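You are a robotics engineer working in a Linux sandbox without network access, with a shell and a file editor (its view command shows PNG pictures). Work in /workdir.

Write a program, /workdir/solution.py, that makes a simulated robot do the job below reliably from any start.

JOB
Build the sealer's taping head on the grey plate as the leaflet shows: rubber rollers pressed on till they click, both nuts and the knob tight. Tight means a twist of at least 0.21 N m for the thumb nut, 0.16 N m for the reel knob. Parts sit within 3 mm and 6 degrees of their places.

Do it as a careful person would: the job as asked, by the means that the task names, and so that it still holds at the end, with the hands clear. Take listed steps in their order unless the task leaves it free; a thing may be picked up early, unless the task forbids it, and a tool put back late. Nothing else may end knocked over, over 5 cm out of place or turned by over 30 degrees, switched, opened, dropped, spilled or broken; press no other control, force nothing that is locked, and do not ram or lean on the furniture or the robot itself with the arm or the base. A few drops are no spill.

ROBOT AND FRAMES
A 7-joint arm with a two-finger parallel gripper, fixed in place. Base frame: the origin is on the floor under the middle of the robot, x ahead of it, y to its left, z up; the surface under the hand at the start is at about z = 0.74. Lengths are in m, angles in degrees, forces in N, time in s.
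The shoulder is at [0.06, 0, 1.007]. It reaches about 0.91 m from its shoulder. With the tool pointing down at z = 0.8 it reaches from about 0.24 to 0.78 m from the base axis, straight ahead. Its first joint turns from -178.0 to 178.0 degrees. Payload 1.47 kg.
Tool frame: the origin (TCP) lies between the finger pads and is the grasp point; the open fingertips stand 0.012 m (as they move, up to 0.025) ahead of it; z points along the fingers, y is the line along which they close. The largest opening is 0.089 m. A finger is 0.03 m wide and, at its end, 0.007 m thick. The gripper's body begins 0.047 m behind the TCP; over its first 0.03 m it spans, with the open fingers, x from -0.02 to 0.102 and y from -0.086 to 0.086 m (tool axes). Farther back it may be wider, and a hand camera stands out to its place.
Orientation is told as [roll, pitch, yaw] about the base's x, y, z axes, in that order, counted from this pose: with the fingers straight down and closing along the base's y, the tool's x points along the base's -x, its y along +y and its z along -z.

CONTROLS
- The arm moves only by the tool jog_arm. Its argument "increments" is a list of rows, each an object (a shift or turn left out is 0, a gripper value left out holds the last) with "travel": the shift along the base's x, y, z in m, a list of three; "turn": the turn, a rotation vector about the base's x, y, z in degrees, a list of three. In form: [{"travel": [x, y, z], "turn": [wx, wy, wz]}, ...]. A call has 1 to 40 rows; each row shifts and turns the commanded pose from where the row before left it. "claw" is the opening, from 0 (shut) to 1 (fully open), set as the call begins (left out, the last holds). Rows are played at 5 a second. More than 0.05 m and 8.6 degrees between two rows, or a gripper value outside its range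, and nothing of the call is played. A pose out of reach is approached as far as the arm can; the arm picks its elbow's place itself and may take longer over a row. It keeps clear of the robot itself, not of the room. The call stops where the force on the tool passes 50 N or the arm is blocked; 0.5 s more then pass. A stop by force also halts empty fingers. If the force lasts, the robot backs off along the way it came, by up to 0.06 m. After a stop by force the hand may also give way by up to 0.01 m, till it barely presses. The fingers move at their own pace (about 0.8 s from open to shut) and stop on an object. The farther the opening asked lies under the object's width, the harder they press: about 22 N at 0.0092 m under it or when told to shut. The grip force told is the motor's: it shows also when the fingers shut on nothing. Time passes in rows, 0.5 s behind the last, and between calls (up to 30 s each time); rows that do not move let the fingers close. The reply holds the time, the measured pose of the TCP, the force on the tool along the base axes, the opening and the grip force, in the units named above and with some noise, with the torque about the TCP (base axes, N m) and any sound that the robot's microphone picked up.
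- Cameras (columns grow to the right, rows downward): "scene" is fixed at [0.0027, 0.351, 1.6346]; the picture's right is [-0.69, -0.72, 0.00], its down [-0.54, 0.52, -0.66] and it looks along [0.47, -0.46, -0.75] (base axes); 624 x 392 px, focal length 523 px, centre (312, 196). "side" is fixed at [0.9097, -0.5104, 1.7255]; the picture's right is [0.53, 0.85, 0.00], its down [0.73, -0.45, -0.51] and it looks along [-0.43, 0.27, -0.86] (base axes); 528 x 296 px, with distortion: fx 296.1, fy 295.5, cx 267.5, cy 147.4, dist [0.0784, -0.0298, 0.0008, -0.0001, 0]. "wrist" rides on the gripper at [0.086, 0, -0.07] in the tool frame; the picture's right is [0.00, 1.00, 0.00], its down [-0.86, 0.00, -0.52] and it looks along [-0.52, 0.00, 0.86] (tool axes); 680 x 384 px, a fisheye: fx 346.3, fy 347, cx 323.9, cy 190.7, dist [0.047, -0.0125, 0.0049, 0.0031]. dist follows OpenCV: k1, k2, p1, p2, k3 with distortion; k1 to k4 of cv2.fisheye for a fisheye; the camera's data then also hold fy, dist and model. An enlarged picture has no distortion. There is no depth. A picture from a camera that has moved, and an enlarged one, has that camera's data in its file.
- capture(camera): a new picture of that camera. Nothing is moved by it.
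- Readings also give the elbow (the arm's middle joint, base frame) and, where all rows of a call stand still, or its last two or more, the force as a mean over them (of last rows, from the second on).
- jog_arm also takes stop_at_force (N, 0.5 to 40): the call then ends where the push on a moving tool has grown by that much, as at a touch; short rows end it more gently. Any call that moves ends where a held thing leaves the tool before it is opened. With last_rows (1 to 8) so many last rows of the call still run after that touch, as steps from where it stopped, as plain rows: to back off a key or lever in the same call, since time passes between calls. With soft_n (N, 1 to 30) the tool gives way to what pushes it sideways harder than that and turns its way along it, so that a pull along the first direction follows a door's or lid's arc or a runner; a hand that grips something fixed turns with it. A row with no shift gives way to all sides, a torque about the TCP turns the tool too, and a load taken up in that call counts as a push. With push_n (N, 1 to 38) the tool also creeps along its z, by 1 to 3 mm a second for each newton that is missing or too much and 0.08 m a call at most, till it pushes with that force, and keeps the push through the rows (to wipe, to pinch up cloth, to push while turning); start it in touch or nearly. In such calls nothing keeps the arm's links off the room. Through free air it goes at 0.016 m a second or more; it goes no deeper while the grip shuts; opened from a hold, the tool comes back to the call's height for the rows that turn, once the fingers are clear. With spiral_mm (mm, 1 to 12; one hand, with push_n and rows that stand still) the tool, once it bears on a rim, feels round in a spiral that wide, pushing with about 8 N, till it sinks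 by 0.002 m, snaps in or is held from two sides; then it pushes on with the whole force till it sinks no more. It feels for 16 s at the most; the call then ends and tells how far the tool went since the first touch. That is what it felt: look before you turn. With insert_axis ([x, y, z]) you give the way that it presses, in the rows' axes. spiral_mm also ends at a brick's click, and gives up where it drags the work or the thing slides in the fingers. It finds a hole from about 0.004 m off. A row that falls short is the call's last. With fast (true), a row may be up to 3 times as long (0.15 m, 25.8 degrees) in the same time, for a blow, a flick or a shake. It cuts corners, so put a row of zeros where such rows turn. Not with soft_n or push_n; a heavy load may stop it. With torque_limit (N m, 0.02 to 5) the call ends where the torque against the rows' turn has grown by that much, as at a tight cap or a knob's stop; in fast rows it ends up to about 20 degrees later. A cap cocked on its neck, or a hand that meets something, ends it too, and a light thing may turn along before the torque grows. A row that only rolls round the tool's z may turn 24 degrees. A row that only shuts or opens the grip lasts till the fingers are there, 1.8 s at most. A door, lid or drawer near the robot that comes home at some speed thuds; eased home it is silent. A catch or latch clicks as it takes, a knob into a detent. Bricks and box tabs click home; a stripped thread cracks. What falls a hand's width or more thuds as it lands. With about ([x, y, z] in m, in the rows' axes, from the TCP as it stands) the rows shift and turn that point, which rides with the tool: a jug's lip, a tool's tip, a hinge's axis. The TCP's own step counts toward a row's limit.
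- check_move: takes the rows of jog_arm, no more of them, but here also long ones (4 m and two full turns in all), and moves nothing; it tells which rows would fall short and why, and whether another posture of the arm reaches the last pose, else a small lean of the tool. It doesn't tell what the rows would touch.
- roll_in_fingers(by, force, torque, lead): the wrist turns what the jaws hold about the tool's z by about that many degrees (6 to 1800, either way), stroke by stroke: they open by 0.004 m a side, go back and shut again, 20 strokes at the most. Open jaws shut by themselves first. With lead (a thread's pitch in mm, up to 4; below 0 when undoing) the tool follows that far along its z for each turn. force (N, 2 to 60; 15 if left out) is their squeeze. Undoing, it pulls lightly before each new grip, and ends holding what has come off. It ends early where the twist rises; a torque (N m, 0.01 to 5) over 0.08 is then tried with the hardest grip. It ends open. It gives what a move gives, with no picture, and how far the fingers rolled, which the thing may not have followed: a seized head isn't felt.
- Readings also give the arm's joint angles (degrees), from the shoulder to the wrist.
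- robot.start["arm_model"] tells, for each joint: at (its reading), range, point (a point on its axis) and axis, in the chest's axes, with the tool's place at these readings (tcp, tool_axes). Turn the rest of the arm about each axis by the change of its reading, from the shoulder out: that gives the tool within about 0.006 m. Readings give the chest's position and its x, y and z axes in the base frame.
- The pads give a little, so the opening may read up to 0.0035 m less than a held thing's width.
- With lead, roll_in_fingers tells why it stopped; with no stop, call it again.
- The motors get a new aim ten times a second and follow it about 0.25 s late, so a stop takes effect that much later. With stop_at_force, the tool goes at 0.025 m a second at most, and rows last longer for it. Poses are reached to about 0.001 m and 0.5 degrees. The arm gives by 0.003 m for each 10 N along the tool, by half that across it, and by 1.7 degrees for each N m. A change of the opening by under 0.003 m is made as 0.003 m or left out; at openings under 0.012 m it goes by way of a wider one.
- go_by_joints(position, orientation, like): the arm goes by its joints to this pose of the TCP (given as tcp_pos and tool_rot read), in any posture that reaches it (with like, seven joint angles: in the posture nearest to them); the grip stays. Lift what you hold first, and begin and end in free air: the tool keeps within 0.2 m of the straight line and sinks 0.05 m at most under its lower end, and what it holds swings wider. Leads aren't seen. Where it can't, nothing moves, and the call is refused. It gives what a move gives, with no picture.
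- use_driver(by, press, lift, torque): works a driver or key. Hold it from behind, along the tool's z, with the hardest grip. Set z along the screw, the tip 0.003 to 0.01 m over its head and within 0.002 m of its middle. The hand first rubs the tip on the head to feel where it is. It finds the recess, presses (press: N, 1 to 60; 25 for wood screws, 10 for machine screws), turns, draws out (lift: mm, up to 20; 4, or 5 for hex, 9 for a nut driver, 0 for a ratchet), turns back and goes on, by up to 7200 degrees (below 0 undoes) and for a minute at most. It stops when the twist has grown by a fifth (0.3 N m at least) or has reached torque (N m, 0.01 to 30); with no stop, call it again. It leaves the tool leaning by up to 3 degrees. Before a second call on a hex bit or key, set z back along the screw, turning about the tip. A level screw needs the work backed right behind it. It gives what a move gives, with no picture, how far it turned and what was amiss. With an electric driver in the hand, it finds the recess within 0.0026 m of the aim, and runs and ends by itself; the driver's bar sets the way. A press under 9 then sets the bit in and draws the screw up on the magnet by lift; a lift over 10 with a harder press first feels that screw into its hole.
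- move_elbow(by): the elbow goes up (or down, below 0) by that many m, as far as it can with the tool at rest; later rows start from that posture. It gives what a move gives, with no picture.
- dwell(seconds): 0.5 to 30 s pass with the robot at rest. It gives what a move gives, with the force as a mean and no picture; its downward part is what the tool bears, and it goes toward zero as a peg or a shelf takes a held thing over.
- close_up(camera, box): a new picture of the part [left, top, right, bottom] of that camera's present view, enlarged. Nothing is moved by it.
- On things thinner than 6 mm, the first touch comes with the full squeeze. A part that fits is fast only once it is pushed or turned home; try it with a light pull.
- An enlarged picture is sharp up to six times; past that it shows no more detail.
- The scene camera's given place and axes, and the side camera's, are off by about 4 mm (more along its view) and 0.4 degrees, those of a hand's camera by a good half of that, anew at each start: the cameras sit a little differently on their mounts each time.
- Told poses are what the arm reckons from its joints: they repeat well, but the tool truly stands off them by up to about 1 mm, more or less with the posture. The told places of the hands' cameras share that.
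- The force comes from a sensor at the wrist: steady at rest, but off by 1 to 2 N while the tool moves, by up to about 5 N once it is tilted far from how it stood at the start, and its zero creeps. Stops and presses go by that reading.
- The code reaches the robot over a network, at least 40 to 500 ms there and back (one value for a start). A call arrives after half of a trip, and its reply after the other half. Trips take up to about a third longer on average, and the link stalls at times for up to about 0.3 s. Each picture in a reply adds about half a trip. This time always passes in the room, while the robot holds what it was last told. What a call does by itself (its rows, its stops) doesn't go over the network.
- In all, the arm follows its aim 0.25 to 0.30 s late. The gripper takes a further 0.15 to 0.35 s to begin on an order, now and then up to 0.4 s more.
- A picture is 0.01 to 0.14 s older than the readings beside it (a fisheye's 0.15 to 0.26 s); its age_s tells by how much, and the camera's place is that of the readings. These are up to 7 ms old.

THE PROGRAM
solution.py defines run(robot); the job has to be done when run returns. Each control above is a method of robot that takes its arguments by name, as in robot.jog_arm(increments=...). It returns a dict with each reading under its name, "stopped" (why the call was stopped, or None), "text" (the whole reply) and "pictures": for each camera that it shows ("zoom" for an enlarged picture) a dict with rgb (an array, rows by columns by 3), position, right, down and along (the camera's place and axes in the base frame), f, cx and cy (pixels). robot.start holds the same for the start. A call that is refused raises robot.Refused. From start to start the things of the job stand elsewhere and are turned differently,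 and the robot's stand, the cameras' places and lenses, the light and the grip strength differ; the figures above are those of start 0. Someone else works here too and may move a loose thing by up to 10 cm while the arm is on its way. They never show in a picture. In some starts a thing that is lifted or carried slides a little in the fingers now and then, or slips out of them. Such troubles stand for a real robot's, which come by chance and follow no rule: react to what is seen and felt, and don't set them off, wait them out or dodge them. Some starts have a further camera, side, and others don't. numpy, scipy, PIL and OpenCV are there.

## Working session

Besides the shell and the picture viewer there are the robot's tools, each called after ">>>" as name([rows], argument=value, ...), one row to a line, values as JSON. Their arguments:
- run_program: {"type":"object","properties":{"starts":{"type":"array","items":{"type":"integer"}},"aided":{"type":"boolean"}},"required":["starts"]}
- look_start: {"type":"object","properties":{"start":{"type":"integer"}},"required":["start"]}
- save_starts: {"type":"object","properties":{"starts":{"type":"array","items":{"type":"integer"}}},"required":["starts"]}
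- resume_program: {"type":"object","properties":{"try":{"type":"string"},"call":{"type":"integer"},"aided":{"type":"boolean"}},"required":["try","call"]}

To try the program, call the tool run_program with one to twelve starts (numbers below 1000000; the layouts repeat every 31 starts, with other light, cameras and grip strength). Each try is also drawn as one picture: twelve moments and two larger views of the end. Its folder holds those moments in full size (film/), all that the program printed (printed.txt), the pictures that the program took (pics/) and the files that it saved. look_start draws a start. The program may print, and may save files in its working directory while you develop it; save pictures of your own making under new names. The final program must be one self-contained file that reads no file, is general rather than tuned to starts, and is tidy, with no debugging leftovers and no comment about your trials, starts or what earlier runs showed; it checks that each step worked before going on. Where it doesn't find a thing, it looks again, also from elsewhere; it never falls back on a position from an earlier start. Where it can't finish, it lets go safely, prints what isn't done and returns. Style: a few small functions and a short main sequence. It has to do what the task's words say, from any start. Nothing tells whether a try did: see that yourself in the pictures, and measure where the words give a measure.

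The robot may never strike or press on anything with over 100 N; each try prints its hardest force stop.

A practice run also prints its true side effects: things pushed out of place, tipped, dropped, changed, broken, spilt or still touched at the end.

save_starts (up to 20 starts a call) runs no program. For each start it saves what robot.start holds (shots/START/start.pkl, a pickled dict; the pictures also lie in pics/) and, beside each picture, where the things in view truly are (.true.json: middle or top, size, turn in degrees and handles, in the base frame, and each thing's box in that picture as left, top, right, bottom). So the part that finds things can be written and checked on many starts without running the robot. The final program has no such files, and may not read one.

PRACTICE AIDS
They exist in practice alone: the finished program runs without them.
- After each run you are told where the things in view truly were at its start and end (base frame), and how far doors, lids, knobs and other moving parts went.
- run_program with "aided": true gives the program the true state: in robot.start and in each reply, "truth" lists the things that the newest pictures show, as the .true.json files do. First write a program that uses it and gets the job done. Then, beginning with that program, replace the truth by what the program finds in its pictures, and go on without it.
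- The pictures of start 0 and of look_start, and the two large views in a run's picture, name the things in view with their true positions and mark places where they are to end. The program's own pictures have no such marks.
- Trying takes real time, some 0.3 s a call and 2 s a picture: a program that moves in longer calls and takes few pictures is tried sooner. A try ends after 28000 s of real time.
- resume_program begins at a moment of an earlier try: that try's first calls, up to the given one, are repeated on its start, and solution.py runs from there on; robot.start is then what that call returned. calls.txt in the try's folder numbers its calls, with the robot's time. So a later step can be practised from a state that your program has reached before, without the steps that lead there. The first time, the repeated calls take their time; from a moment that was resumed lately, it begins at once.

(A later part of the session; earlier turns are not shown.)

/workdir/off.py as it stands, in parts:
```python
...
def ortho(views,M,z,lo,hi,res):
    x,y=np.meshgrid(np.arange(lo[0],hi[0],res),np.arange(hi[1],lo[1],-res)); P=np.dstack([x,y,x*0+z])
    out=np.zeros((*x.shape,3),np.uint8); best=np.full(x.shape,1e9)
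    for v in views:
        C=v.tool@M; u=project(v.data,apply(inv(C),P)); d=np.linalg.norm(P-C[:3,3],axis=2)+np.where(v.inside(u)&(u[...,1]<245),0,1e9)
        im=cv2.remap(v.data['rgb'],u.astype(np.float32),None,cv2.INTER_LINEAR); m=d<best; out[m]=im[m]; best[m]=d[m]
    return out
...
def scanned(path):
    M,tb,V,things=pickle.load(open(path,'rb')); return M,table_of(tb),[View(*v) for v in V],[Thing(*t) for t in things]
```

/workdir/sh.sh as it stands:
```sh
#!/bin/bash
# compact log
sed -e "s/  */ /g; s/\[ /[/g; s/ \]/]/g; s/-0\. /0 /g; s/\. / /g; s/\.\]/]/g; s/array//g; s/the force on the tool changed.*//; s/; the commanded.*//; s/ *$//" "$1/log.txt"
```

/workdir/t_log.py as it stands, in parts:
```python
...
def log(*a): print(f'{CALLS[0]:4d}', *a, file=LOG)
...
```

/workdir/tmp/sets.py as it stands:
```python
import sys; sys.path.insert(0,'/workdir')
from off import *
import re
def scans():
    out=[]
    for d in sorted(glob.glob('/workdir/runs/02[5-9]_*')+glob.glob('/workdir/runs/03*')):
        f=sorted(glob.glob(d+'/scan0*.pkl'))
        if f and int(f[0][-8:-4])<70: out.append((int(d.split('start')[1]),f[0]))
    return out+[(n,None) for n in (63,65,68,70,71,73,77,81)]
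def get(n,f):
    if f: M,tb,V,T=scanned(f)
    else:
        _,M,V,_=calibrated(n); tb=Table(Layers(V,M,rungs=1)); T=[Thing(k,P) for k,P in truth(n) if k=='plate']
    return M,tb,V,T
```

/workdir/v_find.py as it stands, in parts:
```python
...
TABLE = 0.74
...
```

>>> run_program(starts=[201,187,164,205,200,194,202,197], aided=true)

```text
start 201: the program ran to its end; ended at 2320 s after 979 calls; force stops 0; side effects: none; picture: runs/028_start201/film.png
truly, at the start (base frame, m): taping head plate middle [0.539, 0.161, 0.784], turned 133.0 degrees; long swing arm middle [0.261, 0.602, 0.77], turned 134.0 degrees; short swing arm middle [0.293, 0.272, 0.77], turned 147.0 degrees; knurled roller middle [0.554, 0.331, 0.767], turned 53.0 degrees; guide roller middle [0.17, 0.446, 0.767], turned -179.0 degrees; spacer tube middle [0.454, 0.522, 0.748], turned -46.0 degrees; spacer tube middle [0.632, 0.263, 0.769], turned 41.0 degrees; wiping brush middle [0.231, 0.391, 0.764], turned -122.0 degrees; cover plate middle [0.712, 0.266, 0.748], turned -40.0 degrees; reel hub middle [0.797, -0.002, 0.772], turned -62.0 degrees; parcel tape roll middle [0.926, -0.096, 0.764], turned 71.0 degrees; rubber roller middle [0.369, 0.462, 0.765], turned 175.0 degrees; rubber roller middle [0.385, 0.091, 0.757], turned 168.0 degrees; thumb nut middle [0.619, -0.117, 0.747], turned 122.0 degrees; thumb nut middle [0.858, 0.18, 0.747], turned 55.0 degrees; reel knob middle [0.7, -0.085, 0.75], turned 173.0 degrees
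truly, at the end (base frame, m): taping head plate middle [0.539, 0.16, 0.784], turned 132.0 degrees; long swing arm middle [0.621, 0.071, 0.782], turned 33.0 degrees; short swing arm middle [0.536, 0.151, 0.782], turned 54.0 degrees; knurled roller middle [0.56, 0.071, 0.779], turned -24.0 degrees; guide roller middle [0.537, 0.096, 0.779], turned 73.0 degrees; spacer tube middle [0.49, 0.146, 0.781], turned 178.0 degrees; spacer tube middle [0.606, 0.021, 0.781], turned -22.0 degrees; wiping brush middle [0.61, 0.139, 0.776], turned 133.0 degrees; cover plate middle [0.549, 0.084, 0.818], turned -48.0 degrees; reel hub middle [0.457, 0.228, 0.784], turned -47.0 degrees; parcel tape roll middle [0.983, -0.04, 0.764], turned 69.0 degrees; rubber roller middle [0.661, 0.096, 0.784], turned 168.0 degrees; rubber roller middle [0.557, 0.181, 0.784], turned 84.0 degrees; thumb nut middle [0.605, 0.021, 0.829], turned -1.0 degrees; thumb nut middle [0.491, 0.146, 0.829], turned -97.0 degrees; reel knob middle [0.457, 0.228, 0.833], turned 50.0 degrees
the taping head is built

start 187: the program ran to its end; ended at 2149 s after 1284 calls; force stops 0; side effects: none; picture: runs/028_start187/film.png
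truly, at the start (base frame, m): taping head plate middle [0.475, 0.295, 0.784], turned -49.0 degrees; long swing arm middle [0.157, 0.563, 0.77], turned 126.0 degrees; short swing arm middle [0.123, 0.457, 0.77], turned 124.0 degrees; knurled roller middle [0.262, 0.473, 0.767], turned 148.0 degrees; guide roller middle [0.334, 0.546, 0.775], turned -81.0 degrees; spacer tube middle [0.576, 0.391, 0.769], turned 117.0 degrees; spacer tube middle [0.191, 0.421, 0.769], turned -45.0 degrees; wiping brush middle [0.271, 0.406, 0.764], turned -124.0 degrees; cover plate middle [0.399, 0.17, 0.748], turned -42.0 degrees; reel hub middle [0.763, 0.298, 0.772], turned -45.0 degrees; parcel tape roll middle [0.667, 0.054, 0.764], turned -59.0 degrees; rubber roller middle [0.455, 0.551, 0.757], turned -80.0 degrees; rubber roller middle [0.06, 0.535, 0.757], turned 9.0 degrees; thumb nut middle [0.835, -0.039, 0.747], turned 124.0 degrees; thumb nut middle [0.723, 0.166, 0.747], turned -6.0 degrees; reel knob middle [0.753, -0.027, 0.75], turned 84.0 degrees
truly, at the end (base frame, m): taping head plate middle [0.467, 0.289, 0.784], turned -52.0 degrees; long swing arm middle [0.393, 0.385, 0.782], turned -152.0 degrees; short swing arm middle [0.471, 0.298, 0.782], turned -131.0 degrees; knurled roller middle [0.454, 0.381, 0.779], turned -130.0 degrees; guide roller middle [0.475, 0.353, 0.779], turned 166.0 degrees; spacer tube middle [0.413, 0.434, 0.781], turned -161.0 degrees; spacer tube middle [0.517, 0.299, 0.781], turned -94.0 degrees; wiping brush middle [0.398, 0.318, 0.776], turned -52.0 degrees; cover plate middle [0.465, 0.367, 0.818], turned 128.0 degrees; reel hub middle [0.543, 0.216, 0.784], turned -53.0 degrees; parcel tape roll middle [0.542, 0.216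, 0.779], turned -7.0 degrees; rubber roller middle [0.353, 0.364, 0.784], turned -136.0 degrees; rubber roller middle [0.447, 0.271, 0.784], turned 65.0 degrees; thumb nut middle [0.516, 0.3, 0.829], turned -15.0 degrees; thumb nut middle [0.412, 0.434, 0.829], turned -90.0 degrees; reel knob middle [0.543, 0.216, 0.833], turned -47.0 degrees
the taping head is built

start 164: the program ran to its end; ended at 2429 s after 1410 calls; force stops 0; side effects: none; picture: runs/028_start164/film.png
truly, at the start (base frame, m): taping head plate middle [0.542, 0.196, 0.784], turned -48.0 degrees; long swing arm middle [0.281, 0.295, 0.77], turned 16.0 degrees; short swing arm middle [0.147, 0.501, 0.77], turned -136.0 degrees; knurled roller middle [0.397, 0.58, 0.751], turned -43.0 degrees; guide roller middle [0.308, 0.496, 0.775], turned 69.0 degrees; spacer tube middle [0.279, 0.634, 0.769], turned -140.0 degrees; spacer tube middle [0.612, 0.325, 0.769], turned 38.0 degrees; wiping brush middle [0.206, 0.348, 0.764], turned -61.0 degrees; cover plate middle [0.438, 0.116, 0.748], turned -46.0 degrees; reel hub middle [0.814, 0.09, 0.772], turned 145.0 degrees; parcel tape roll middle [0.758, -0.056, 0.764], turned 20.0 degrees; rubber roller middle [0.537, 0.489, 0.757], turned 132.0 degrees; rubber roller middle [0.288, 0.174, 0.757], turned -53.0 degrees; thumb nut middle [0.667, -0.124, 0.747], turned 34.0 degrees; thumb nut middle [0.87, -0.169, 0.747], turned -11.0 degrees; reel knob middle [0.598, -0.052, 0.75], turned 71.0 degrees
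truly, at the end (base frame, m): taping head plate middle [0.542, 0.195, 0.784], turned -48.0 degrees; long swing arm middle [0.461, 0.285, 0.782], turned -147.0 degrees; short swing arm middle [0.547, 0.204, 0.782], turned -124.0 degrees; knurled roller middle [0.522, 0.285, 0.779], turned 84.0 degrees; guide roller middle [0.545, 0.26, 0.779], turned 38.0 degrees; spacer tube middle [0.591, 0.209, 0.781], turned 82.0 degrees; spacer tube middle [0.477, 0.336, 0.781], turned -55.0 degrees; wiping brush middle [0.471, 0.217, 0.776], turned 132.0 degrees; cover plate middle [0.534, 0.273, 0.818], turned -48.0 degrees; reel hub middle [0.624, 0.127, 0.784], turned 132.0 degrees; parcel tape roll middle [0.625, 0.127, 0.779], turned 20.0 degrees; rubber roller middle [0.423, 0.26, 0.784], turned -163.0 degrees; rubber roller middle [0.526, 0.174, 0.784], turned 159.0 degrees; thumb nut middle [0.477, 0.335, 0.829], turned 93.0 degrees; thumb nut middle [0.59, 0.209, 0.829], turned -118.0 degrees; reel knob middle [0.624, 0.127, 0.833], turned 34.0 degrees
the taping head is built

start 205: the program ran to its end; ended at 2462 s after 1389 calls; force stops 0; side effects: none; picture: runs/028_start205/film.png
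truly, at the start (base frame, m): taping head plate middle [0.524, 0.209, 0.784], turned 144.0 degrees; long swing arm middle [0.214, 0.433, 0.77], turned 95.0 degrees; short swing arm middle [0.214, 0.612, 0.77], turned 69.0 degrees; knurled roller middle [0.068, 0.463, 0.767], turned 149.0 degrees; guide roller middle [0.433, 0.487, 0.775], turned -22.0 degrees; spacer tube middle [0.26, 0.221, 0.769], turned 38.0 degrees; spacer tube middle [0.497, 0.461, 0.769], turned -175.0 degrees; wiping brush middle [0.458, 0.536, 0.764], turned -70.0 degrees; cover plate middle [0.44, 0.084, 0.748], turned -46.0 degrees; reel hub middle [0.72, 0.024, 0.772], turned -53.0 degrees; parcel tape roll middle [0.929, -0.061, 0.764], turned -109.0 degrees; rubber roller middle [0.307, 0.331, 0.757], turned -26.0 degrees; rubber roller middle [0.597, 0.364, 0.757], turned 94.0 degrees; thumb nut middle [0.7, 0.232, 0.747], turned -127.0 degrees; thumb nut middle [0.917, 0.13, 0.747], turned 107.0 degrees; reel knob middle [0.723, -0.105, 0.75], turned 39.0 degrees
truly, at the end (base frame, m): taping head plate middle [0.523, 0.208, 0.784], turned 144.0 degrees; long swing arm middle [0.622, 0.137, 0.782], turned 44.0 degrees; short swing arm middle [0.523, 0.199, 0.782], turned 65.0 degrees; knurled roller middle [0.562, 0.125, 0.779], turned 0.0 degrees; guide roller middle [0.534, 0.145, 0.779], turned -103.0 degrees; spacer tube middle [0.617, 0.085, 0.781], turned -103.0 degrees; spacer tube middle [0.479, 0.185, 0.781], turned -110.0 degrees; wiping brush middle [0.598, 0.202, 0.776], turned 144.0 degrees; cover plate middle [0.549, 0.135, 0.818], turned -36.0 degrees; reel hub middle [0.43, 0.258, 0.784], turned -36.0 degrees; parcel tape roll middle [0.431, 0.259, 0.779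], turned -139.0 degrees; rubber roller middle [0.655, 0.169, 0.784], turned -179.0 degrees; rubber roller middle [0.539, 0.232, 0.784], turned 59.0 degrees; thumb nut middle [0.254, 1.063, 0.747], turned -91.0 degrees; thumb nut middle [0.617, 0.085, 0.829], turned -94.0 degrees; reel knob middle [0.43, 0.258, 0.833], turned 4.0 degrees
the taping head is built

start 200: the program ran to its end; ended at 1995 s after 1039 calls; force stops 0; side effects: none; picture: runs/028_start200/film.png
truly, at the start (base frame, m): taping head plate middle [0.553, 0.245, 0.784], turned -43.0 degrees; long swing arm middle [0.455, 0.646, 0.77], turned 110.0 degrees; short swing arm middle [0.218, 0.615, 0.77], turned 153.0 degrees; knurled roller middle [0.226, 0.301, 0.767], turned -19.0 degrees; guide roller middle [0.389, 0.488, 0.775], turned -68.0 degrees; spacer tube middle [0.393, 0.224, 0.769], turned 46.0 degrees; spacer tube middle [0.27, 0.361, 0.769], turned -68.0 degrees; wiping brush middle [0.122, 0.356, 0.764], turned -84.0 degrees; cover plate middle [0.444, 0.089, 0.748], turned -34.0 degrees; reel hub middle [0.75, 0.07, 0.772], turned -151.0 degrees; parcel tape roll middle [0.677, -0.128, 0.764], turned 46.0 degrees; rubber roller middle [0.157, 0.421, 0.757], turned 3.0 degrees; rubber roller middle [0.332, 0.244, 0.757], turned 59.0 degrees; thumb nut middle [0.535, -0.064, 0.747], turned -160.0 degrees; thumb nut middle [0.832, 0.18, 0.747], turned -113.0 degrees; reel knob middle [0.844, -0.018, 0.75], turned -159.0 degrees
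truly, at the end (base frame, m): taping head plate middle [0.55, 0.241, 0.784], turned -45.0 degrees; long swing arm middle [0.464, 0.327, 0.782], turned -144.0 degrees; short swing arm middle [0.554, 0.251, 0.782], turned -121.0 degrees; knurled roller middle [0.525, 0.33, 0.779], turned -139.0 degrees; guide roller middle [0.549, 0.306, 0.779], turned -173.0 degrees; spacer tube middle [0.476, 0.377, 0.781], turned -43.0 degrees; spacer tube middle [0.598, 0.258, 0.781], turned -172.0 degrees; wiping brush middle [0.478, 0.26, 0.776], turned 136.0 degrees; cover plate middle [0.537, 0.318, 0.818], turned -45.0 degrees; reel hub middle [0.635, 0.178, 0.784], turned -135.0 degrees; parcel tape roll middle [0.634, 0.178, 0.779], turned -13.0 degrees; rubber roller middle [0.427, 0.299, 0.784], turned 76.0 degrees; rubber roller middle [0.535, 0.22, 0.784], turned -166.0 degrees; thumb nut middle [0.597, 0.258, 0.829], turned 66.0 degrees; thumb nut middle [0.476, 0.377, 0.829], turned 44.0 degrees; reel knob middle [0.635, 0.178, 0.833], turned 74.0 degrees
the taping head is built

start 194: the program ran to its end; ended at 2888 s after 1602 calls; force stops 0; side effects: head spacer1 on the floor; picture: runs/028_start194/film.png
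truly, at the start (base frame, m): taping head plate middle [0.533, 0.352, 0.784], turned -61.0 degrees; long swing arm middle [0.291, 0.812, 0.77], turned 100.0 degrees; short swing arm middle [0.097, 0.489, 0.77], turned 98.0 degrees; knurled roller middle [0.211, 0.369, 0.767], turned -172.0 degrees; guide roller middle [0.184, 0.59, 0.767], turned -40.0 degrees; spacer tube middle [0.115, 0.398, 0.769], turned 150.0 degrees; spacer tube middle [0.372, 0.612, 0.777], turned -14.0 degrees; wiping brush middle [0.3, 0.429, 0.764], turned 70.0 degrees; cover plate middle [0.378, 0.23, 0.748], turned 153.0 degrees; reel hub middle [0.659, 0.118, 0.772], turned 144.0 degrees; parcel tape roll middle [0.868, 0.032, 0.764], turned -52.0 degrees; rubber roller middle [0.413, 0.702, 0.757], turned -100.0 degrees; rubber roller middle [0.206, 0.752, 0.757], turned -89.0 degrees; thumb nut middle [0.72, 0.211, 0.747], turned -114.0 degrees; thumb nut middle [0.525, 0.127, 0.747], turned -163.0 degrees; reel knob middle [0.549, 0.037, 0.75], turned -137.0 degrees
truly, at the end (base frame, m): taping head plate middle [0.532, 0.352, 0.784], turned -61.0 degrees; long swing arm middle [0.473, 0.459, 0.782], turned -161.0 degrees; short swing arm middle [0.538, 0.36, 0.782], turned -139.0 degrees; knurled roller middle [0.533, 0.443, 0.779], turned 54.0 degrees; guide roller middle [0.55, 0.414, 0.779], turned 78.0 degrees; spacer tube middle [-0.221, -0.185, 0.008], turned 91.0 degrees; spacer tube middle [0.5, 0.503, 0.781], turned 45.0 degrees; wiping brush middle [0.469, 0.39, 0.776], turned -61.0 degrees; cover plate middle [0.541, 0.428, 0.817], turned -61.0 degrees; reel hub middle [0.597, 0.268, 0.784], turned 118.0 degrees; parcel tape roll middle [0.598, 0.269, 0.779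], turned 6.0 degrees; rubber roller middle [0.43, 0.444, 0.784], turned -14.0 degrees; rubber roller middle [0.511, 0.336, 0.784], turned -74.0 degrees; thumb nut middle [0.5, 0.503, 0.829], turned -40.0 degrees; thumb nut middle [0.582, 0.354, 0.829], turned 93.0 degrees; reel knob middle [0.596, 0.267, 0.833], turned 86.0 degrees
the taping head is built

start 202: the program ran to its end; ended at 1533 s after 855 calls; force stops 0; side effects: none; picture: runs/028_start202/film.png
truly, at the start (base frame, m): taping head plate middle [0.56, 0.229, 0.784], turned -46.0 degrees; long swing arm middle [0.162, 0.5, 0.77], turned 137.0 degrees; short swing arm middle [0.153, 0.381, 0.77], turned -156.0 degrees; knurled roller middle [0.556, 0.402, 0.767], turned 52.0 degrees; guide roller middle [0.11, 0.421, 0.767], turned -73.0 degrees; spacer tube middle [0.507, 0.499, 0.769], turned -9.0 degrees; spacer tube middle [0.338, 0.465, 0.777], turned 137.0 degrees; wiping brush middle [0.286, 0.376, 0.764], turned -103.0 degrees; cover plate middle [0.349, 0.17, 0.748], turned -64.0 degrees; reel hub middle [0.762, 0.1, 0.772], turned -43.0 degrees; parcel tape roll middle [0.883, 0.003, 0.764], turned 10.0 degrees; rubber roller middle [0.212, 0.543, 0.757], turned -169.0 degrees; rubber roller middle [0.413, 0.419, 0.765], turned 110.0 degrees; thumb nut middle [0.614, -0.1, 0.747], turned -24.0 degrees; thumb nut middle [0.725, 0.307, 0.747], turned -137.0 degrees; reel knob middle [0.777, -0.188, 0.75], turned 159.0 degrees
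truly, at the end (base frame, m): taping head plate middle [0.557, 0.226, 0.784], turned -47.0 degrees; long swing arm middle [0.474, 0.315, 0.782], turned -146.0 degrees; short swing arm middle [0.561, 0.236, 0.782], turned -124.0 degrees; knurled roller middle [0.535, 0.316, 0.779], turned -113.0 degrees; guide roller middle [0.558, 0.291, 0.779], turned 179.0 degrees; spacer tube middle [0.49, 0.365, 0.781], turned -132.0 degrees; spacer tube middle [0.605, 0.241, 0.781], turned 45.0 degrees; wiping brush middle [0.486, 0.248, 0.776], turned -47.0 degrees; cover plate middle [0.547, 0.303, 0.818], turned 133.0 degrees; reel hub middle [0.639, 0.16, 0.784], turned -47.0 degrees; parcel tape roll middle [0.638, 0.161, 0.779], turned 64.0 degrees; rubber roller middle [0.437, 0.289, 0.784], turned -150.0 degrees; rubber roller middle [0.541, 0.205, 0.784], turned -141.0 degrees; thumb nut middle [0.605, 0.241, 0.829], turned -172.0 degrees; thumb nut middle [0.489, 0.365, 0.829], turned 95.0 degrees; reel knob middle [0.639, 0.16, 0.833], turned 36.0 degrees
the taping head is built

start 197: the program ran to its end; ended at 1507 s after 765 calls; force stops 0; side effects: none; picture: runs/028_start197/film.png
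truly, at the start (base frame, m): taping head plate middle [0.538, -0.127, 0.784], turned -85.0 degrees; long swing arm middle [0.354, 0.322, 0.77], turned 5.0 degrees; short swing arm middle [0.394, 0.242, 0.77], turned -128.0 degrees; knurled roller middle [0.288, 0.071, 0.767], turned 110.0 degrees; guide roller middle [0.441, 0.187, 0.75], turned -87.0 degrees; spacer tube middle [0.407, 0.052, 0.769], turned 88.0 degrees; spacer tube middle [0.505, 0.061, 0.754], turned 174.0 degrees; wiping brush middle [0.353, 0.06, 0.764], turned -42.0 degrees; cover plate middle [0.362, -0.167, 0.748], turned 90.0 degrees; reel hub middle [0.587, -0.394, 0.772], turned -95.0 degrees; parcel tape roll middle [0.603, -0.523, 0.764], turned 90.0 degrees; rubber roller middle [0.654, 0.126, 0.757], turned -149.0 degrees; rubber roller middle [0.67, 0.305, 0.757], turned -110.0 degrees; thumb nut middle [0.378, -0.472, 0.747], turned -106.0 degrees; thumb nut middle [0.498, -0.365, 0.747], turned -166.0 degrees; reel knob middle [0.436, -0.582, 0.75], turned -75.0 degrees
truly, at the end (base frame, m): taping head plate middle [0.538, -0.127, 0.784], turned -85.0 degrees; long swing arm middle [0.528, -0.006, 0.782], turned 176.0 degrees; short swing arm middle [0.547, -0.122, 0.782], turned -162.0 degrees; knurled roller middle [0.577, -0.043, 0.779], turned -36.0 degrees; guide roller middle [0.579, -0.077, 0.779], turned 22.0 degrees; spacer tube middle [0.585, -0.145, 0.781], turned 18.0 degrees; spacer tube middle [0.571, 0.024, 0.781], turned 31.0 degrees; wiping brush middle [0.496, -0.067, 0.776], turned -86.0 degrees; cover plate middle [0.578, -0.06, 0.818], turned 95.0 degrees; reel hub middle [0.562, -0.23, 0.784], turned -85.0 degrees; parcel tape roll middle [0.562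, -0.231, 0.779], turned 29.0 degrees; rubber roller middle [0.482, -0.003, 0.784], turned -124.0 degrees; rubber roller middle [0.512, -0.134, 0.784], turned 151.0 degrees; thumb nut middle [0.585, -0.145, 0.829], turned 139.0 degrees; thumb nut middle [0.57, 0.025, 0.829], turned 46.0 degrees; reel knob middle [0.562, -0.23, 0.833], turned 170.0 degrees
the taping head is built
```

```bash
cd /workdir; cat > br.sh <<'EOF'
#!/bin/bash
# troubles only
for d in "$@"; do echo "== $d $(grep -c TAKE $d/log.txt) takes, $(grep -c 's10 \|s8 ' $d/log.txt) stops, $(grep END $d/log.txt | cut -c1-40)"; ./sh.sh $d | awk '/STEP/{k=$3" "$4} /!!|REFUSED|Error|calib|exam.*(FAILED|TRUE)|seat.*(None|TRUE)|conf.*TRUE|TAKE.*(awk)/{sub(/trouble: /,""); print substr($0,1,130) " <" k ">"}'; done
EOF
./br.sh runs/028_start201 runs/028_start205 runs/028_start194
```

```text
== runs/028_start201 22 takes, 9 stops,  975 END wall 3179
 46 calib [0.7 1.1 0 0 -0.4 0] mount [0.6 -1.5 1.3 -0.2 -0.3 -0.1] 0.45 <>
 266 seat nut 6.8 0.74 TRUE [-0.5 -1.2 6.8] tilt 0/0 <nut clock>
 305 seat nut 8.2 0.68 TRUE [0.9 0.6 6.5] tilt 0/0 <nut clock>
 322 REFUSED go_by_joints it found no way there; nothing moved <red roller>
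 322 REFUSED go_by_joints it found no way there; nothing moved <red roller>
 378 !! stopped in row 5: the held thing left the tool <black roller>
 416 REFUSED go_by_joints it found no way there; nothing moved <black roller>
 416 REFUSED go_by_joints it found no way there; nothing moved <black roller>
 516 conf tape [0 0 0] [0 0 0] 0.05 multi 0.13 TRUE [58 55.4 -0] tilt 0/1 <tape clock>
 535 !! the tape is not where it was <tape clock>
 545 !! there is no room to take the tape <tape clock>
 600 !! there is no room to take the tape <tape clock>
 610 !! there is no room to take the tape <tape clock>
 659 !! there is no room to take the tape <tape clock>
 714 !! there is no room to take the tape <tape clock>
 724 !! there is no room to take the tape <tape clock>
 773 !! there is no room to take the tape <tape clock>
 828 !! there is no room to take the tape <tape clock>
 838 !! there is no room to take the tape <tape clock>
 887 !! there is no room to take the tape <tape clock>
 942 !! there is no room to take the tape <tape clock>
 952 !! there is no room to take the tape <tape clock>
 952 !! GAVE UP <tape clock>
 974 seat knob 8.4 0.53 TRUE [1.2 0.9 6.8] tilt 0/0 <knob clock>
 975 !! the taping head is built <knob clock>
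== runs/028_start205 31 takes, 16 stops, 1388 END wall 2767
 46 calib [1.3 0.2 0 0 0.2 -0.2] mount [0 -1.7 -4.1 -0.2 -0.3 0] 0.48 <>
 84 !! DROP short arm from 71 <short arm>
 140 !! DROP knurled roller from 69 <knurled roller>
 159 exam knurled roller FAILED [34.9 456.6 749.4] [0 0 0] [0 0 0] best 0.49 last 0.33 TRUE [1.1 1.4 1.6] tilt 90/86 <knurled roller>
 210 REFUSED go_by_joints it found no way there; nothing moved <knurled roller>
 293 !! the held thing left the tool <spacer clock>
 424 !! DROP nut from 97 <nut clock>
 455 !! the held thing left the tool <nut clock>
 509 seat nut 7.7 0.67 TRUE [-0.9 0 6.9] tilt 0/0 <nut clock>
 548 exam nut ok [501.3 134.7 765.6] [7.4 19.1 1.7] [29.8 28.4 -166.6] best 0.59 last 0.59 TRUE [106.9 -69.8 61.3] tilt 0/68 <nut clock>
 563 !! there is no room to take the nut <nut clock>
 636 exam nut FAILED [865 -60.2 761.8] [0 0 0] [0 0 -0] best 0.39 last 0.12 TRUE [-247.8 145.3 67.2] tilt 0/90 <nut clock>
 642 exam nut ok [463.2 160.7 765.7] [-7.6 3.4 0] [0.4 -0.3 177.6] best 0.34 last 0.13 TRUE [159.6 -80 63.2] tilt 0/90 <nut clock>
 646 conf nut [0 0 0] [0 0 0] 0.04 multi 0.11 TRUE [159.6 -80 63.2] tilt 0/90 <nut clock>
 662 !! the nut is not where it was <nut clock>
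 702 exam nut ok [494.3 138.9 765.7] [13.8 15.1 1.5] [29.8 26.4 -166] best 0.60 last 0.60 TRUE [107.4 -70 61.3] tilt 0/68 <nut clock>
 717 !! there is no room to take the nut <nut clock>
 790 exam nut ok [625.6 66.8 765.7] [-8.2 -12.3 1.8] [0 3.8 -175.2] best 0.66 last 0.25 TRUE [-2.3 31.2 61.4] tilt 0/90 <nut clock>
 822 !! there is no room to take the nut <nut clock>
 862 exam nut ok [497.5 137.2 765.4] [11 17.1 1.8] [29.7 25.5 -165.9] best 0.63 last 0.61 TRUE [107 -70.3 61.3] tilt 0/68 <nut clock>
 877 !! there is no room to take the nut <nut clock>
 950 exam nut FAILED [868.6 -77.1 753.7] [0 0 0] [0 0 0] best 0.41 last 0.41 TRUE [-251.3 162.3 75.4] tilt 0/87 <nut clock>
 956 exam nut FAILED [627.5 62.2 760.6] [0 0 0] [0 0 -0] best 0.24 last 0.04 TRUE [-11.5 22.8 69.7] tilt 0/0 <nut clock>
 962 exam nut ok [871.9 -46.8 753.7] [5.2 -6.8 -0.4] [-4.8 -36.9 -0.4] best 0.45 last 0.43 TRUE [-260.1 138.5 76.5] tilt 0/52 <nut clock>
 984 conf nut [0 0 0] [0 0 0] 0.00 multi 0.00 TRUE [-260.1 138.5 76.5] tilt 0/52 <nut clock>
 997 !! the nut is not where it was <nut clock>
1037 exam nut ok [497.4 137.1 765.3] [11 16.8 1.9] [24 21 -167.8] best 0.60 last 0.59 TRUE [107.1 -69.9 61.3] tilt 0/68 <nut clock>
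1052 !! there is no room to take the nut <nut clock>
1092 exam nut ok [501.3 135.3 765.7] [7.1 18.6 1.5] [26.8 27.2 -168.1] best 0.60 last 0.58 TRUE [107 -70 61.3] tilt 0/68 <nut clock>
1092 !! GAVE UP <nut clock>
1183 !! DROP brush from 69 <brush clock>
1280 !! DROP knob from 97 <knob clock>
1299 exam knob ok [716.3 -130.2 752.2] [0.1 1 1.3] [-8.1 -2.9 0.5] best 0.55 last 0.52 TRUE [-0.5 0.5 -1.2] tilt 0/9 <knob clock>
1303 conf knob [-0.6 -0.6 -0] [0 0 -0.3] 0.53 multi 0.52 flip 0.23 TRUE [0.1 1.1 -1.2] tilt 0/9 <knob clock>
1306 conf knob [0 0.1 -0] [0 0 -0.2] 0.52 multi 0.51 flip 0.21 TRUE [0.1 1 -1.2] tilt 0/9 <knob clock>
1348 !! the knob does not go on <knob clock>
1387 seat knob 7.1 0.58 TRUE [-0.6 -0.3 6.9] tilt 0/0 <knob clock>
1388 !! the taping head is built <knob clock>
== runs/028_start194 29 takes, 7 stops, 1601 END wall 3213
 46 calib [-0.7 2.4 0 -0.2 0.1 -0.1] mount [1.6 0.2 1.4 0 0.1 0.1] 0.58 <>
 118 !! stopped in row 5: the held thing left the tool <knurled roller>
 230 conf spacer [0 0 0] [0 0 0] 0.15 multi 0.35 TRUE [386.4 105.1 12.1] tilt 0/0 <spacer clock>
 242 !! the spacer is not where it was <spacer clock>
 279 exam spacer FAILED [-63 596.2 748] [0 0 0] [0 0 -0] best 0.41 last 0.40 TRUE [564 -93.2 33] tilt 0/86 <spacer clock>
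 285 exam spacer FAILED [471 633.1 780.9] [0 0 0] [0 0 0] best 0.32 last 0.12 TRUE [30 -130.1 0.1] tilt 0/0 <spacer clock>
 291 exam spacer FAILED [490.4 597.2 769] [0 0 0] [0 0 0] best 0.23 last 0.23 TRUE [10.6 -94.2 12] tilt 0/0 <spacer clock>
 327 exam spacer FAILED [488.2 604.4 781] [0 0 0] [0 0 0] best 0.22 last 0.22 TRUE [12.8 -101.4 0] tilt 0/0 <spacer clock>
 333 exam spacer FAILED [-62.3 572.1 748] [0 0 0] [0 0 0] best 0.44 last 0.23 TRUE [563.3 -69.1 33] tilt 0/90 <spacer clock>
 339 exam spacer FAILED [281.3 654.2 777] [0 0 0] [0 0 0] best 0.11 last 0.09 TRUE [219.7 -151.2 4] tilt 0/0 <spacer clock>
 378 exam spacer FAILED [233.9 606.6 777] [0 0 0] [0 0 -0] best 0.15 last 0.06 TRUE [267.1 -103.6 4] tilt 0/0 <spacer clock>
 384 exam spacer FAILED [731.1 387.4 757.3] [0 0 0] [0 0 0] best 0.30 last 0.19 TRUE [-230.1 115.6 23.7] tilt 0/88 <spacer clock>
 390 exam spacer FAILED [382.2 549.9 777] [0 0 0] [0 0 0] best 0.09 last 0.05 TRUE [118.8 -46.9 4] tilt 0/0 <spacer clock>
 426 exam spacer FAILED [596.5 517 759.9] [0 0 0] [0 0 -0] best 0.30 last 0.00 TRUE [-95.5 -14 21.1] tilt 0/89 <spacer clock>
 432 exam spacer FAILED [-62.9 598.9 748] [0 0 0] [0 0 0] best 0.41 last 0.41 TRUE [563.9 -95.9 33] tilt 0/89 <spacer clock>
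 438 exam spacer FAILED [488.4 591.6 780.9] [0 0 0] [0 0 0] best 0.24 last 0.24 TRUE [12.6 -88.6 0.1] tilt 0/0 <spacer clock>
 477 exam spacer ok [617.7 501.3 759.6] [8.1 3.5 -4.4] [-0.6 -0.2 3.6] best 1.00 last 0.36 TRUE [-124.8 -1.8 25.8] tilt 0/90 <spacer clock>
 489 !! there is no room to take the spacer <spacer clock>
 526 exam spacer FAILED [513.9 243.4 760.7] [0 0 0] [0 0 -0] best 0.44 last 0.17 TRUE [-12.9 259.6 20.3] tilt 0/89 <spacer clock>
 532 exam spacer FAILED [530.3 212.7 760] [0 0 0] [0 0 -0] best 0.45 last 0.12 TRUE [-29.3 290.3 21] tilt 0/89 <spacer clock>
 538 exam spacer FAILED [466.5 630.1 776.9] [0 0 0] [0 0 0] best 0.26 last 0.16 TRUE [34.5 -127.1 4.1] tilt 0/0 <spacer clock>
 577 exam spacer FAILED [307.5 207.5 748.3] [0 0 0] [0 0 -0] best 0.31 last 0.02 TRUE [193.5 295.5 32.7] tilt 0/89 <spacer clock>
 583 exam spacer FAILED [339.4 508.3 777] [0 0 0] [0 0 -0] best 0.13 last 0.08 TRUE [161.6 -5.3 4] tilt 0/0 <spacer clock>
 589 exam spacer FAILED [478.9 616.3 751.8] [0 0 0] [0 0 -0] best 0.53 last 0.53 TRUE [22.1 -113.3 29.2] tilt 0/89 <spacer clock>
 625 exam spacer FAILED [604.5 503.4 759.3] [0 0 0] [0 0 -0] best 0.30 last 0.14 TRUE [-103.5 -0.4 21.7] tilt 0/89 <spacer clock>
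 631 exam spacer FAILED [666.9 450.6 755.8] [0 0 0] [0 0 -0] best 0.40 last 0.00 TRUE [-165.9 52.4 25.2] tilt 0/88 <spacer clock>
 637 exam spacer FAILED [-62.5 598.1 748] [0 0 0] [0 0 0] best 0.42 last 0.41 TRUE [563.5 -95.1 33] tilt 0/89 <spacer clock>
 676 exam spacer FAILED [512.1 243.6 760.9] [0 0 0] [0 0 -0] best 0.44 last 0.14 TRUE [-11.1 259.4 20.1] tilt 0/90 <spacer clock>
 682 exam spacer FAILED [-61.5 570.4 748] [0 0 0] [0 0 -0] best 0.42 last 0.24 TRUE [562.5 -67.4 33] tilt 0/89 <spacer clock>
 688 exam spacer FAILED [600.6 787.8 768.9] [0 0 0] [0 0 -0] best 0.21 last 0.00 TRUE [-99.6 -284.8 12.1] tilt 0/0 <spacer clock>
 724 exam spacer FAILED [468.1 616.6 759] [0 0 0] [0 0 -0] best 0.45 last 0.45 TRUE [32.9 -113.6 22] tilt 0/90 <spacer clock>
 730 exam spacer FAILED [491.8 601.6 759.8] [0 0 0] [0 0 -0] best 0.38 last 0.38 TRUE [9.2 -98.6 21.2] tilt 0/90 <spacer clock>
 736 exam spacer FAILED [331.8 496.4 777] [0 0 0] [0 0 -0] best 0.19 last 0.12 TRUE [169.2 6.6 4] tilt 0/0 <spacer clock>
 772 exam spacer FAILED [737.4 382.2 752.1] [0 0 0] [0 0 -0] best 0.22 last 0.16 TRUE [-236.4 120.8 28.9] tilt 0/89 <spacer clock>
 778 exam spacer FAILED [544.7 569.5 759.4] [0 0 0] [0 0 -0] best 0.49 last 0.25 TRUE [-43.7 -66.5 21.6] tilt 0/84 <spacer clock>
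 784 exam spacer FAILED [486.2 606 780.9] [0 0 0] [0 0 0] best 0.27 last 0.23 TRUE [14.8 -103 0.1] tilt 0/0 <spacer clock>
 823 exam spacer FAILED [727.8 392.2 755.5] [0 0 0] [0 0 0] best 0.42 last 0.42 TRUE [-226.8 110.8 25.5] tilt 0/89 <spacer clock>
 829 exam spacer FAILED [267.5 246.5 747.3] [0 0 0] [0 0 0] best 0.25 last 0.07 TRUE [233.5 256.5 33.7] tilt 0/90 <spacer clock>
 835 exam spacer FAILED [234.8 605.3 776.9] [0 0 0] [0 0 -0] best 0.15 last 0.11 TRUE [266.2 -102.3 4.1] tilt 0/0 <spacer clock>
 871 exam spacer ok [665.7 446.7 755.8] [-0.3 12.3 -4] [-5.3 -4.9 -5] best 0.71 last 0.37 TRUE [-164.4 44 29.2] tilt 0/82 <spacer clock>
 883 !! there is no room to take the spacer <spacer clock>
 920 exam spacer FAILED [480 614.5 750.7] [0 0 0] [0 0 -0] best 0.55 last 0.41 TRUE [21 -111.5 30.3] tilt 0/89 <spacer clock>
 926 exam spacer FAILED [489.6 597 768.9] [0 0 0] [0 0 -0] best 0.27 last 0.27 TRUE [11.4 -94 12.1] tilt 0/0 <spacer clock>
 932 exam spacer FAILED [596.6 513 755.9] [0 0 0] [0 0 0] best 0.25 last 0.19 TRUE [-95.6 -10 25.1] tilt 0/89 <spacer clock>
 968 exam spacer FAILED [511.4 576.9 781] [0 0 0] [0 0 0] best 0.18 last 0.17 TRUE [-10.4 -73.9 0] tilt 0/0 <spacer clock>
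 974 exam spacer FAILED [333.7 991.9 748.3] [0 0 0] [0 0 -0] best 0.00 last 0.00 TRUE [167.3 -488.9 32.7] tilt 0/89 <spacer clock>
 980 exam spacer FAILED [589.6 776.9 768.9] [0 0 0] [0 0 0] best 0.24 last 0.06 TRUE [-88.6 -273.9 12.1] tilt 0/0 <spacer clock>
1019 exam spacer FAILED [381.4 549.2 777] [0 0 0] [0 0 0] best 0.07 last 0.06 TRUE [119.6 -46.2 4] tilt 0/0 <spacer clock>
1025 exam spacer FAILED [277.3 646 776.9] [0 0 0] [0 0 0] best 0.11 last 0.11 TRUE [223.7 -143 4.1] tilt 0/0 <spacer clock>
1031 exam spacer FAILED [619.8 498.6 759.8] [0 0 0] [0 0 0] best 0.55 last 0.17 TRUE [-118.8 4.4 21.2] tilt 0/90 <spacer clock>
1067 exam spacer FAILED [663.6 445.4 760.2] [0 0 0] [0 0 0] best 0.50 last 0.18 TRUE [-162.6 57.6 20.8] tilt 0/90 <spacer clock>
1073 exam spacer FAILED [726.4 392.5 755.1] [0 0 0] [0 0 -0] best 0.39 last 0.00 TRUE [-225.4 110.5 25.9] tilt 0/89 <spacer clock>
1079 exam spacer FAILED [606.3 501.6 759.2] [0 0 0] [0 0 -0] best 0.34 last 0.11 TRUE [-105.3 1.4 21.8] tilt 0/89 <spacer clock>
1079 !! GAVE UP <spacer clock>
1125 !! DROP nut from 71 <nut clock>
1145 TAKE nut [716.1 370 746.1] tilt 60/180 >30/90 awk28 [15 68 0 59 73 61 -119] <nut clock>
1176 REFUSED go_by_joints it found no way there; nothing moved <nut clock>
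1206 seat nut 8.6 0.65 TRUE [-0.5 1.2 6.4] tilt 0/0 <nut clock>
1227 !! the nut sits askew in the fingers <nut clock>
1256 seat nut 7.5 0.69 TRUE [-0.3 0.5 6.4] tilt 0/0 <nut clock>
1269 conf red roller [0 0 0] [0 0 0] 0.05 multi 0.16 TRUE [74.7 44.2 0.1] tilt 90/90 <red roller>
1288 !! the red roller is not where it was <red roller>
1289 TAKE red roller [489.1 746.2 757] tilt 60/90 >30/0 awk34 [68 84 0 32 -73 42 98] <red roller>
1377 !! DROP black roller from 65 <black roller>
1413 !! stopped in row 4: the held thing left the tool <black roller>
1556 !! DROP knob from 52 <knob clock>
1600 seat knob 7.8 0.52 TRUE [-0.5 0.2 6.9] tilt 0/0 <knob clock>
1601 !! the taping head is built <knob clock>
```

```bash
cd /workdir; ./sh.sh runs/028_start194 | sed -n '/STEP knurled/,/ 279 /p' | cut -c1-190 | head -60; ls runs/028_start194/scan*|head -5; ./sh.sh runs/028_start205 | sed -n '/DROP nut/,/ 509 /p' | cut -c1-170 | head -24
```

```text
 106 STEP knurled roller clock 217 wall 599 cpu 118
 106 TAKE knurled roller [210.7 369.3 767.5] tilt 0/0 >0/0 [68 5 0 144 0 32 8]
 111 conf knurled roller [0.6 -0.7 0] [0 0 -0] 0.93
 114 conf knurled roller [0.1 0.3 0] [0 0 -0] 0.91
 117 jog_ shut F [-0.3 0.1 0.1] z 57.8 w 21.9 g 27
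 118 jog_ F [-0.3 -0.3 -0.3] z 172.7 w 0.0 g 20 row 5: the held thing left the tool
 118 !! trouble: stopped in row 5: the held thing left the tool
 119 jog_ F [-0.2 -0.2 -0.2] z 172.6 w 30.0 g 0 thud
 119 LOSE knurled roller
 137 locate knurled roller [(1.74, ([155.9, 396.5, 751]), 90), (1.06, ([318 , 272 , 754.6]), 89), (0.93, ([149.1, 407.3, 767.5]), 0)]
 143 exam knurled roller ok [155.9 396.5 751] [0.2 0.8 -0.2] [0 0.1 0.4] best 0.93 last 0.90
 143 STEP knurled roller clock 280 wall 656 cpu 126
 143 TAKE knurled roller [156.1 397.3 750.9] tilt 30/90 >60/0 [62 14 0 138 49 42 44]
 147 conf knurled roller [-0.6 -0.3 0] [0 0 -0.3] 0.88
 150 conf knurled roller [-0.7 0.4 0] [0 0 -0] 0.85
 153 jog_ shut F [0.1 -1 0] z 31.4 w 21.6 g 27
 158 load knurled roller [0.1 0.4 -0.1 0 -0.2 0.2] 0.72 0.76
 160 jog_ s4 F [-1.5 -0.4 -1.2] z 49.3 w 21.6 g 27 row 10:
 162 STEP knurled roller clock 321 wall 696 cpu 129
 162 TAKE knurled roller [620 5 767.6] tilt 0/0 >0/0 [0 29 0 106 0 44 15]
 167 conf knurled roller [0.6 0.2 0] [0 0 -0] 0.88
 170 conf knurled roller [0.3 -0.1 0] [0 0 0] 0.88
 173 jog_ shut F [-0.2 0 -0.2] z 57.5 w 21.6 g 27
 177 load knurled roller [0 0.3 0 -0.1 0 0] 0.80 0.82
 177 fit take_aim plate [0.2 -0.2 0 0 0 -0] 0.86
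 183 seat knurled roller 0.1 0.87
 183 STEP guide roller clock 360 wall 735 cpu 132
 183 TAKE guide roller [184.7 589.9 767.5] tilt 0/0 >0/0 [78 37 0 94 0 49 78]
 188 conf guide roller [-1.4 0 0] [0 0 -0] 0.98
 191 conf guide roller [0.4 0 0] [0 0 -0] 0.96
 194 jog_ shut F [-0.2 -0.1 -0.2] z 58.1 w 18.9 g 27
 198 load guide roller [0.1 0.4 -0.1 0 -0.1 0] 0.95 0.93
 198 fit take_aim plate [0.1 0.3 0 0 0 -0.1] 0.85
 204 seat guide roller 0.0 0.99
 204 STEP spacer clock 403 wall 776 cpu 136
 204 TAKE spacer [373.1 611.1 777] tilt 0/0 >0/0 [63 54 0 62 0 64 18]
 209 conf spacer [-1.3 0.6 -0] [0 0 -0] 0.86
 212 conf spacer [0.2 0.1 -0] [0 0 -0] 0.90
 215 jog_ shut F [-0.1 -0.2 -0.2] z 69.0 w 15.9 g 27
 219 load spacer [0.1 0.4 0 0.3 -0.1 0] 0.96 0.96
 219 fit take_aim plate [-0.8 -1.1 0 0 0 0.1] 0.86
 225 seat spacer -0.3 0.94
 225 STEP spacer clock 443 wall 823 cpu 140
 225 TAKE spacer [114.6 397.9 768.9] tilt 0/0 >0/0 [82 5 0 143 0 32 22]
 230 conf spacer [0 0 0] [0 0 0] 0.15 multi 0.35 TRUE [386.4 105.1 12.1] tilt 0/0
 230 LOSE spacer
 242 locate spacer [(1.13, ([377.2, 558.2, 777]), 0), (1.11, ([473.2, 622 , 751.9]), 89), (1.03, ([-64 , 571.4, 747.8]), 83)] TRUE [123.8 -55.2 4] tilt 0/0
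 242 !! trouble: the spacer is not where it was
 243 STEP spacer clock 479 wall 857 cpu 148
 273 locate spacer [(1.41, ([-63 , 596.2, 748]), 86), (0.92, ([471 , 633.1, 780.9]), 0), (0.91, ([666.7, 449.8, 755.6]), 88)] TRUE [564 -93.2 33] tilt 0/86
 279 exam spacer FAILED [-63 596.2 748] [0 0 0] [0 0 -0] best 0.41 last 0.40 TRUE [564 -93.2 33] tilt 0/86
runs/028_start194/scan0033.pkl
runs/028_start194/scan0046.pkl
runs/028_start194/scan0137.pkl
runs/028_start194/scan0242.pkl
runs/028_start194/scan0273.pkl
 424 !! trouble: DROP nut from 97
 425 LOSE nut
 437 locate nut [(1.3, ([697.2, 311.1, 752.6]), 85), (0.94, ([693 , 313.6, 748.6]), 0), (0.63, ([700 , 313.5, 746.2]), 5)] TRUE [0.1 -0.1 1.3] tilt 90/85
 443 exam nut ok [697.2 311.1 752.6] [-1.2 1 1.2] [4.2 3.4 3.2] best 0.60 last 0.46
 443 STEP nut clock 842 wall 1138 cpu 193
 443 TAKE nut [696 312.1 753.8] tilt 18/90 >10/90 [23 52 0 76 20 42 59]
 447 conf nut [-0.3 -0.2 -0] [0 0 -0.3] 0.72
 450 conf nut [0 0.1 0] [0 0 -0.6] 0.70
 453 jog_ shut F [-0.2 -0.4 0.3] z 32.6 w 27.7 g 28
 455 go_b F [-0.6 0.1 0.4] z 148.0 w 0.0 g 22 the held thing left the tool thud
 455 !! trouble: the held thing left the tool
 456 LOSE nut
 468 locate nut []
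 468 STEP nut clock 886 wall 1175 cpu 197
 468 TAKE nut [915.4 129.9 748.6] tilt 40/0 >40/0 [8 84 0 30 10 26 -15]
 473 conf nut [0.9 -0.3 -0] [0 0 0] 0.59 multi 0.58 flip 0.41
 476 conf nut [0.6 0.3 -0] [0 0 0] 0.67 flip 0.44
 479 jog_ shut F [-0.1 0.1 0.4] z 30.3 w 28.0 g 28
 484 load nut [-0.7 0.7 0 0 0.1 -0] 0.55 0.58
 486 jog_ s4 F [-1.2 0.8 0.9] z 30.3 w 28.0 g 28 row 10:
 488 STEP nut clock 936 wall 1225 cpu 207
 488 TAKE nut [590 350 748.6] tilt 0/0 >0/0 [33 46 0 84 0 50 33]
 492 conf nut [0.5 -0.8 0] [0 0 0] 0.75 flip 0.37
 495 conf nut [-0.5 0.1 -0] [0 0 -0] 0.77 flip 0.34
```

```bash
cd /workdir/tmp; cat > s6.py <<'EOF'
from sets import *
ims=[]
for f in ('scan0046','scan0137','scan0242'):
    M,tb,V,T=scanned(f'/workdir/runs/028_start194/{f}.pkl')
    ims.append(np.rot90(ortho(V,M,TABLE+.02,(-.1,.2),(.45,.7),.0011)))
cv2.imwrite('/workdir/tmp/o.jpg',np.hstack(ims)[...,::-1])
EOF
python3 s6.py; cd ..; for d in runs/0[12]*; do [ -f $d/log.txt ] && grep -H "left the tool" $d/log.txt | grep -v '!!' | sed 's/runs.//; s/.log.txt//; s/F \[.*\] //' | cut -c1-120; done
```

```text
018_start104: 130     jog_ {} z 150.8 w 0.0 g 22 stopped in row 5: the held thing left the tool; the commanded pose is  
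018_start104: 168     jog_ {} z 91.2 w 0.0 g 23 stopped in row 4: the held thing left the tool; the commanded pose is  [
018_start108: 201     go_b {} z 172.0 w 0.0 g 21 the held thing left the tool; the commanded pose is now the measured o 
018_start108: 228     jog_ {} z 146.5 w 0.0 g 23 stopped in row 5: the held thing left the tool; the commanded pose is  
025_start126:  90     jog_  z 174.2 w 0.0 g 23 row 5: the held thing left the tool  
025_start127: 473     jog_  z 168.2 w 0.0 g 21 row 5: the held thing left the tool  
025_start129: 197     go_b  z 152.7 w 5.1 g 2 the held thing left the tool thud 
025_start129: 490     jog_  z 187.5 w 0.0 g 22 row 5: the held thing left the tool  
026_start132: 189     jog_  z 182.8 w 0.0 g 21 row 4: the held thing left the tool  
026_start132: 189 T Trouble('stopped in row 4: the held thing left the tool; the commanded pose is now the measured one'
027_start166: 234     go_b  z 179.7 w 0.0 g 22 the held thing left the tool thud 
027_start169: 211     go_b  z 178.6 w 0.0 g 23 the held thing left the tool thud 
027_start169: 577     go_b  z 154.9 w 0.0 g 22 the held thing left the tool thud 
027_start169: 658     jog_  z 86.1 w 0.0 g 23 row 3: the held thing left the tool  
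027_start169: 772     jog_  z 140.6 w 0.0 g 15 row 5: the held thing left the tool  
027_start169: 799     jog_  z 141.2 w 28.3 g 2 row 5: the held thing left the tool  
027_start171: 141     go_b  z 146.7 w 0.0 g 23 the held thing left the tool  
027_start171: 409     jog_  z 141.9 w 0.0 g 22 row 5: the held thing left the tool  
027_start172: 269     jog_  z 150.5 w 0.0 g 17 row 5: the held thing left the tool thud 
027_start174: 420     jog_  z 65.6 w 0.0 g 22 row 4: the held thing left the tool  
027_start174: 479     go_b  z 173.5 w 0.0 g 21 the held thing left the tool thud 
027_start174: 811     jog_  z 186.5 w 0.0 g 22 row 5: the held thing left the tool thud 
028_start164: 473     jog_  z 142.6 w 0.0 g 21 row 5: the held thing left the tool thud 
028_start164: 718     go_b  z 164.4 w 0.0 g 22 the held thing left the tool thud 
028_start164: 773     go_b  z 166.9 w 0.0 g 21 the held thing left the tool  
028_start187: 303     jog_  z 81.6 w 0.0 g 22 row 2: the held thing left the tool  
028_start194: 118     jog_  z 172.7 w 0.0 g 20 row 5: the held thing left the tool  
028_start194:1413     jog_  z 83.6 w 0.0 g 19 row 4: the held thing left the tool  
028_start197:  92     go_b  z 174.3 w 0.0 g 21 the held thing left the tool  
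028_start197: 143     jog_  z 145.7 w 0.0 g 22 row 5: the held thing left the tool  
028_start197: 391     jog_  z 142.8 w 0.0 g 22 row 5: the held thing left the tool thud 
028_start197: 513     jog_  z 83.8 w 0.0 g 23 row 4: the held thing left the tool  
028_start197: 660     jog_  z 185.0 w 0.0 g 23 row 5: the held thing left the tool  
028_start200: 394     jog_  z 142.2 w 0.0 g 20 row 5: the held thing left the tool thud 
028_start201: 378     jog_  z 144.0 w 0.0 g 23 row 5: the held thing left the tool  
028_start202:  78     jog_  z 124.7 w 0.0 g 22 row 4: the held thing left the tool  
028_start202: 137     jog_  z 171.8 w 0.0 g 22 row 5: the held thing left the tool  
028_start202: 445     jog_  z 131.4 w 0.0 g 21 row 4: the held thing left the tool  
028_start202: 706     jog_  z 182.3 w 0.0 g 22 row 4: the held thing left the tool  
028_start205: 293     go_b  z 188.3 w 0.0 g 23 the held thing left the tool thud 
028_start205: 455     go_b  z 148.0 w 0.0 g 22 the held thing left the tool thud 
```

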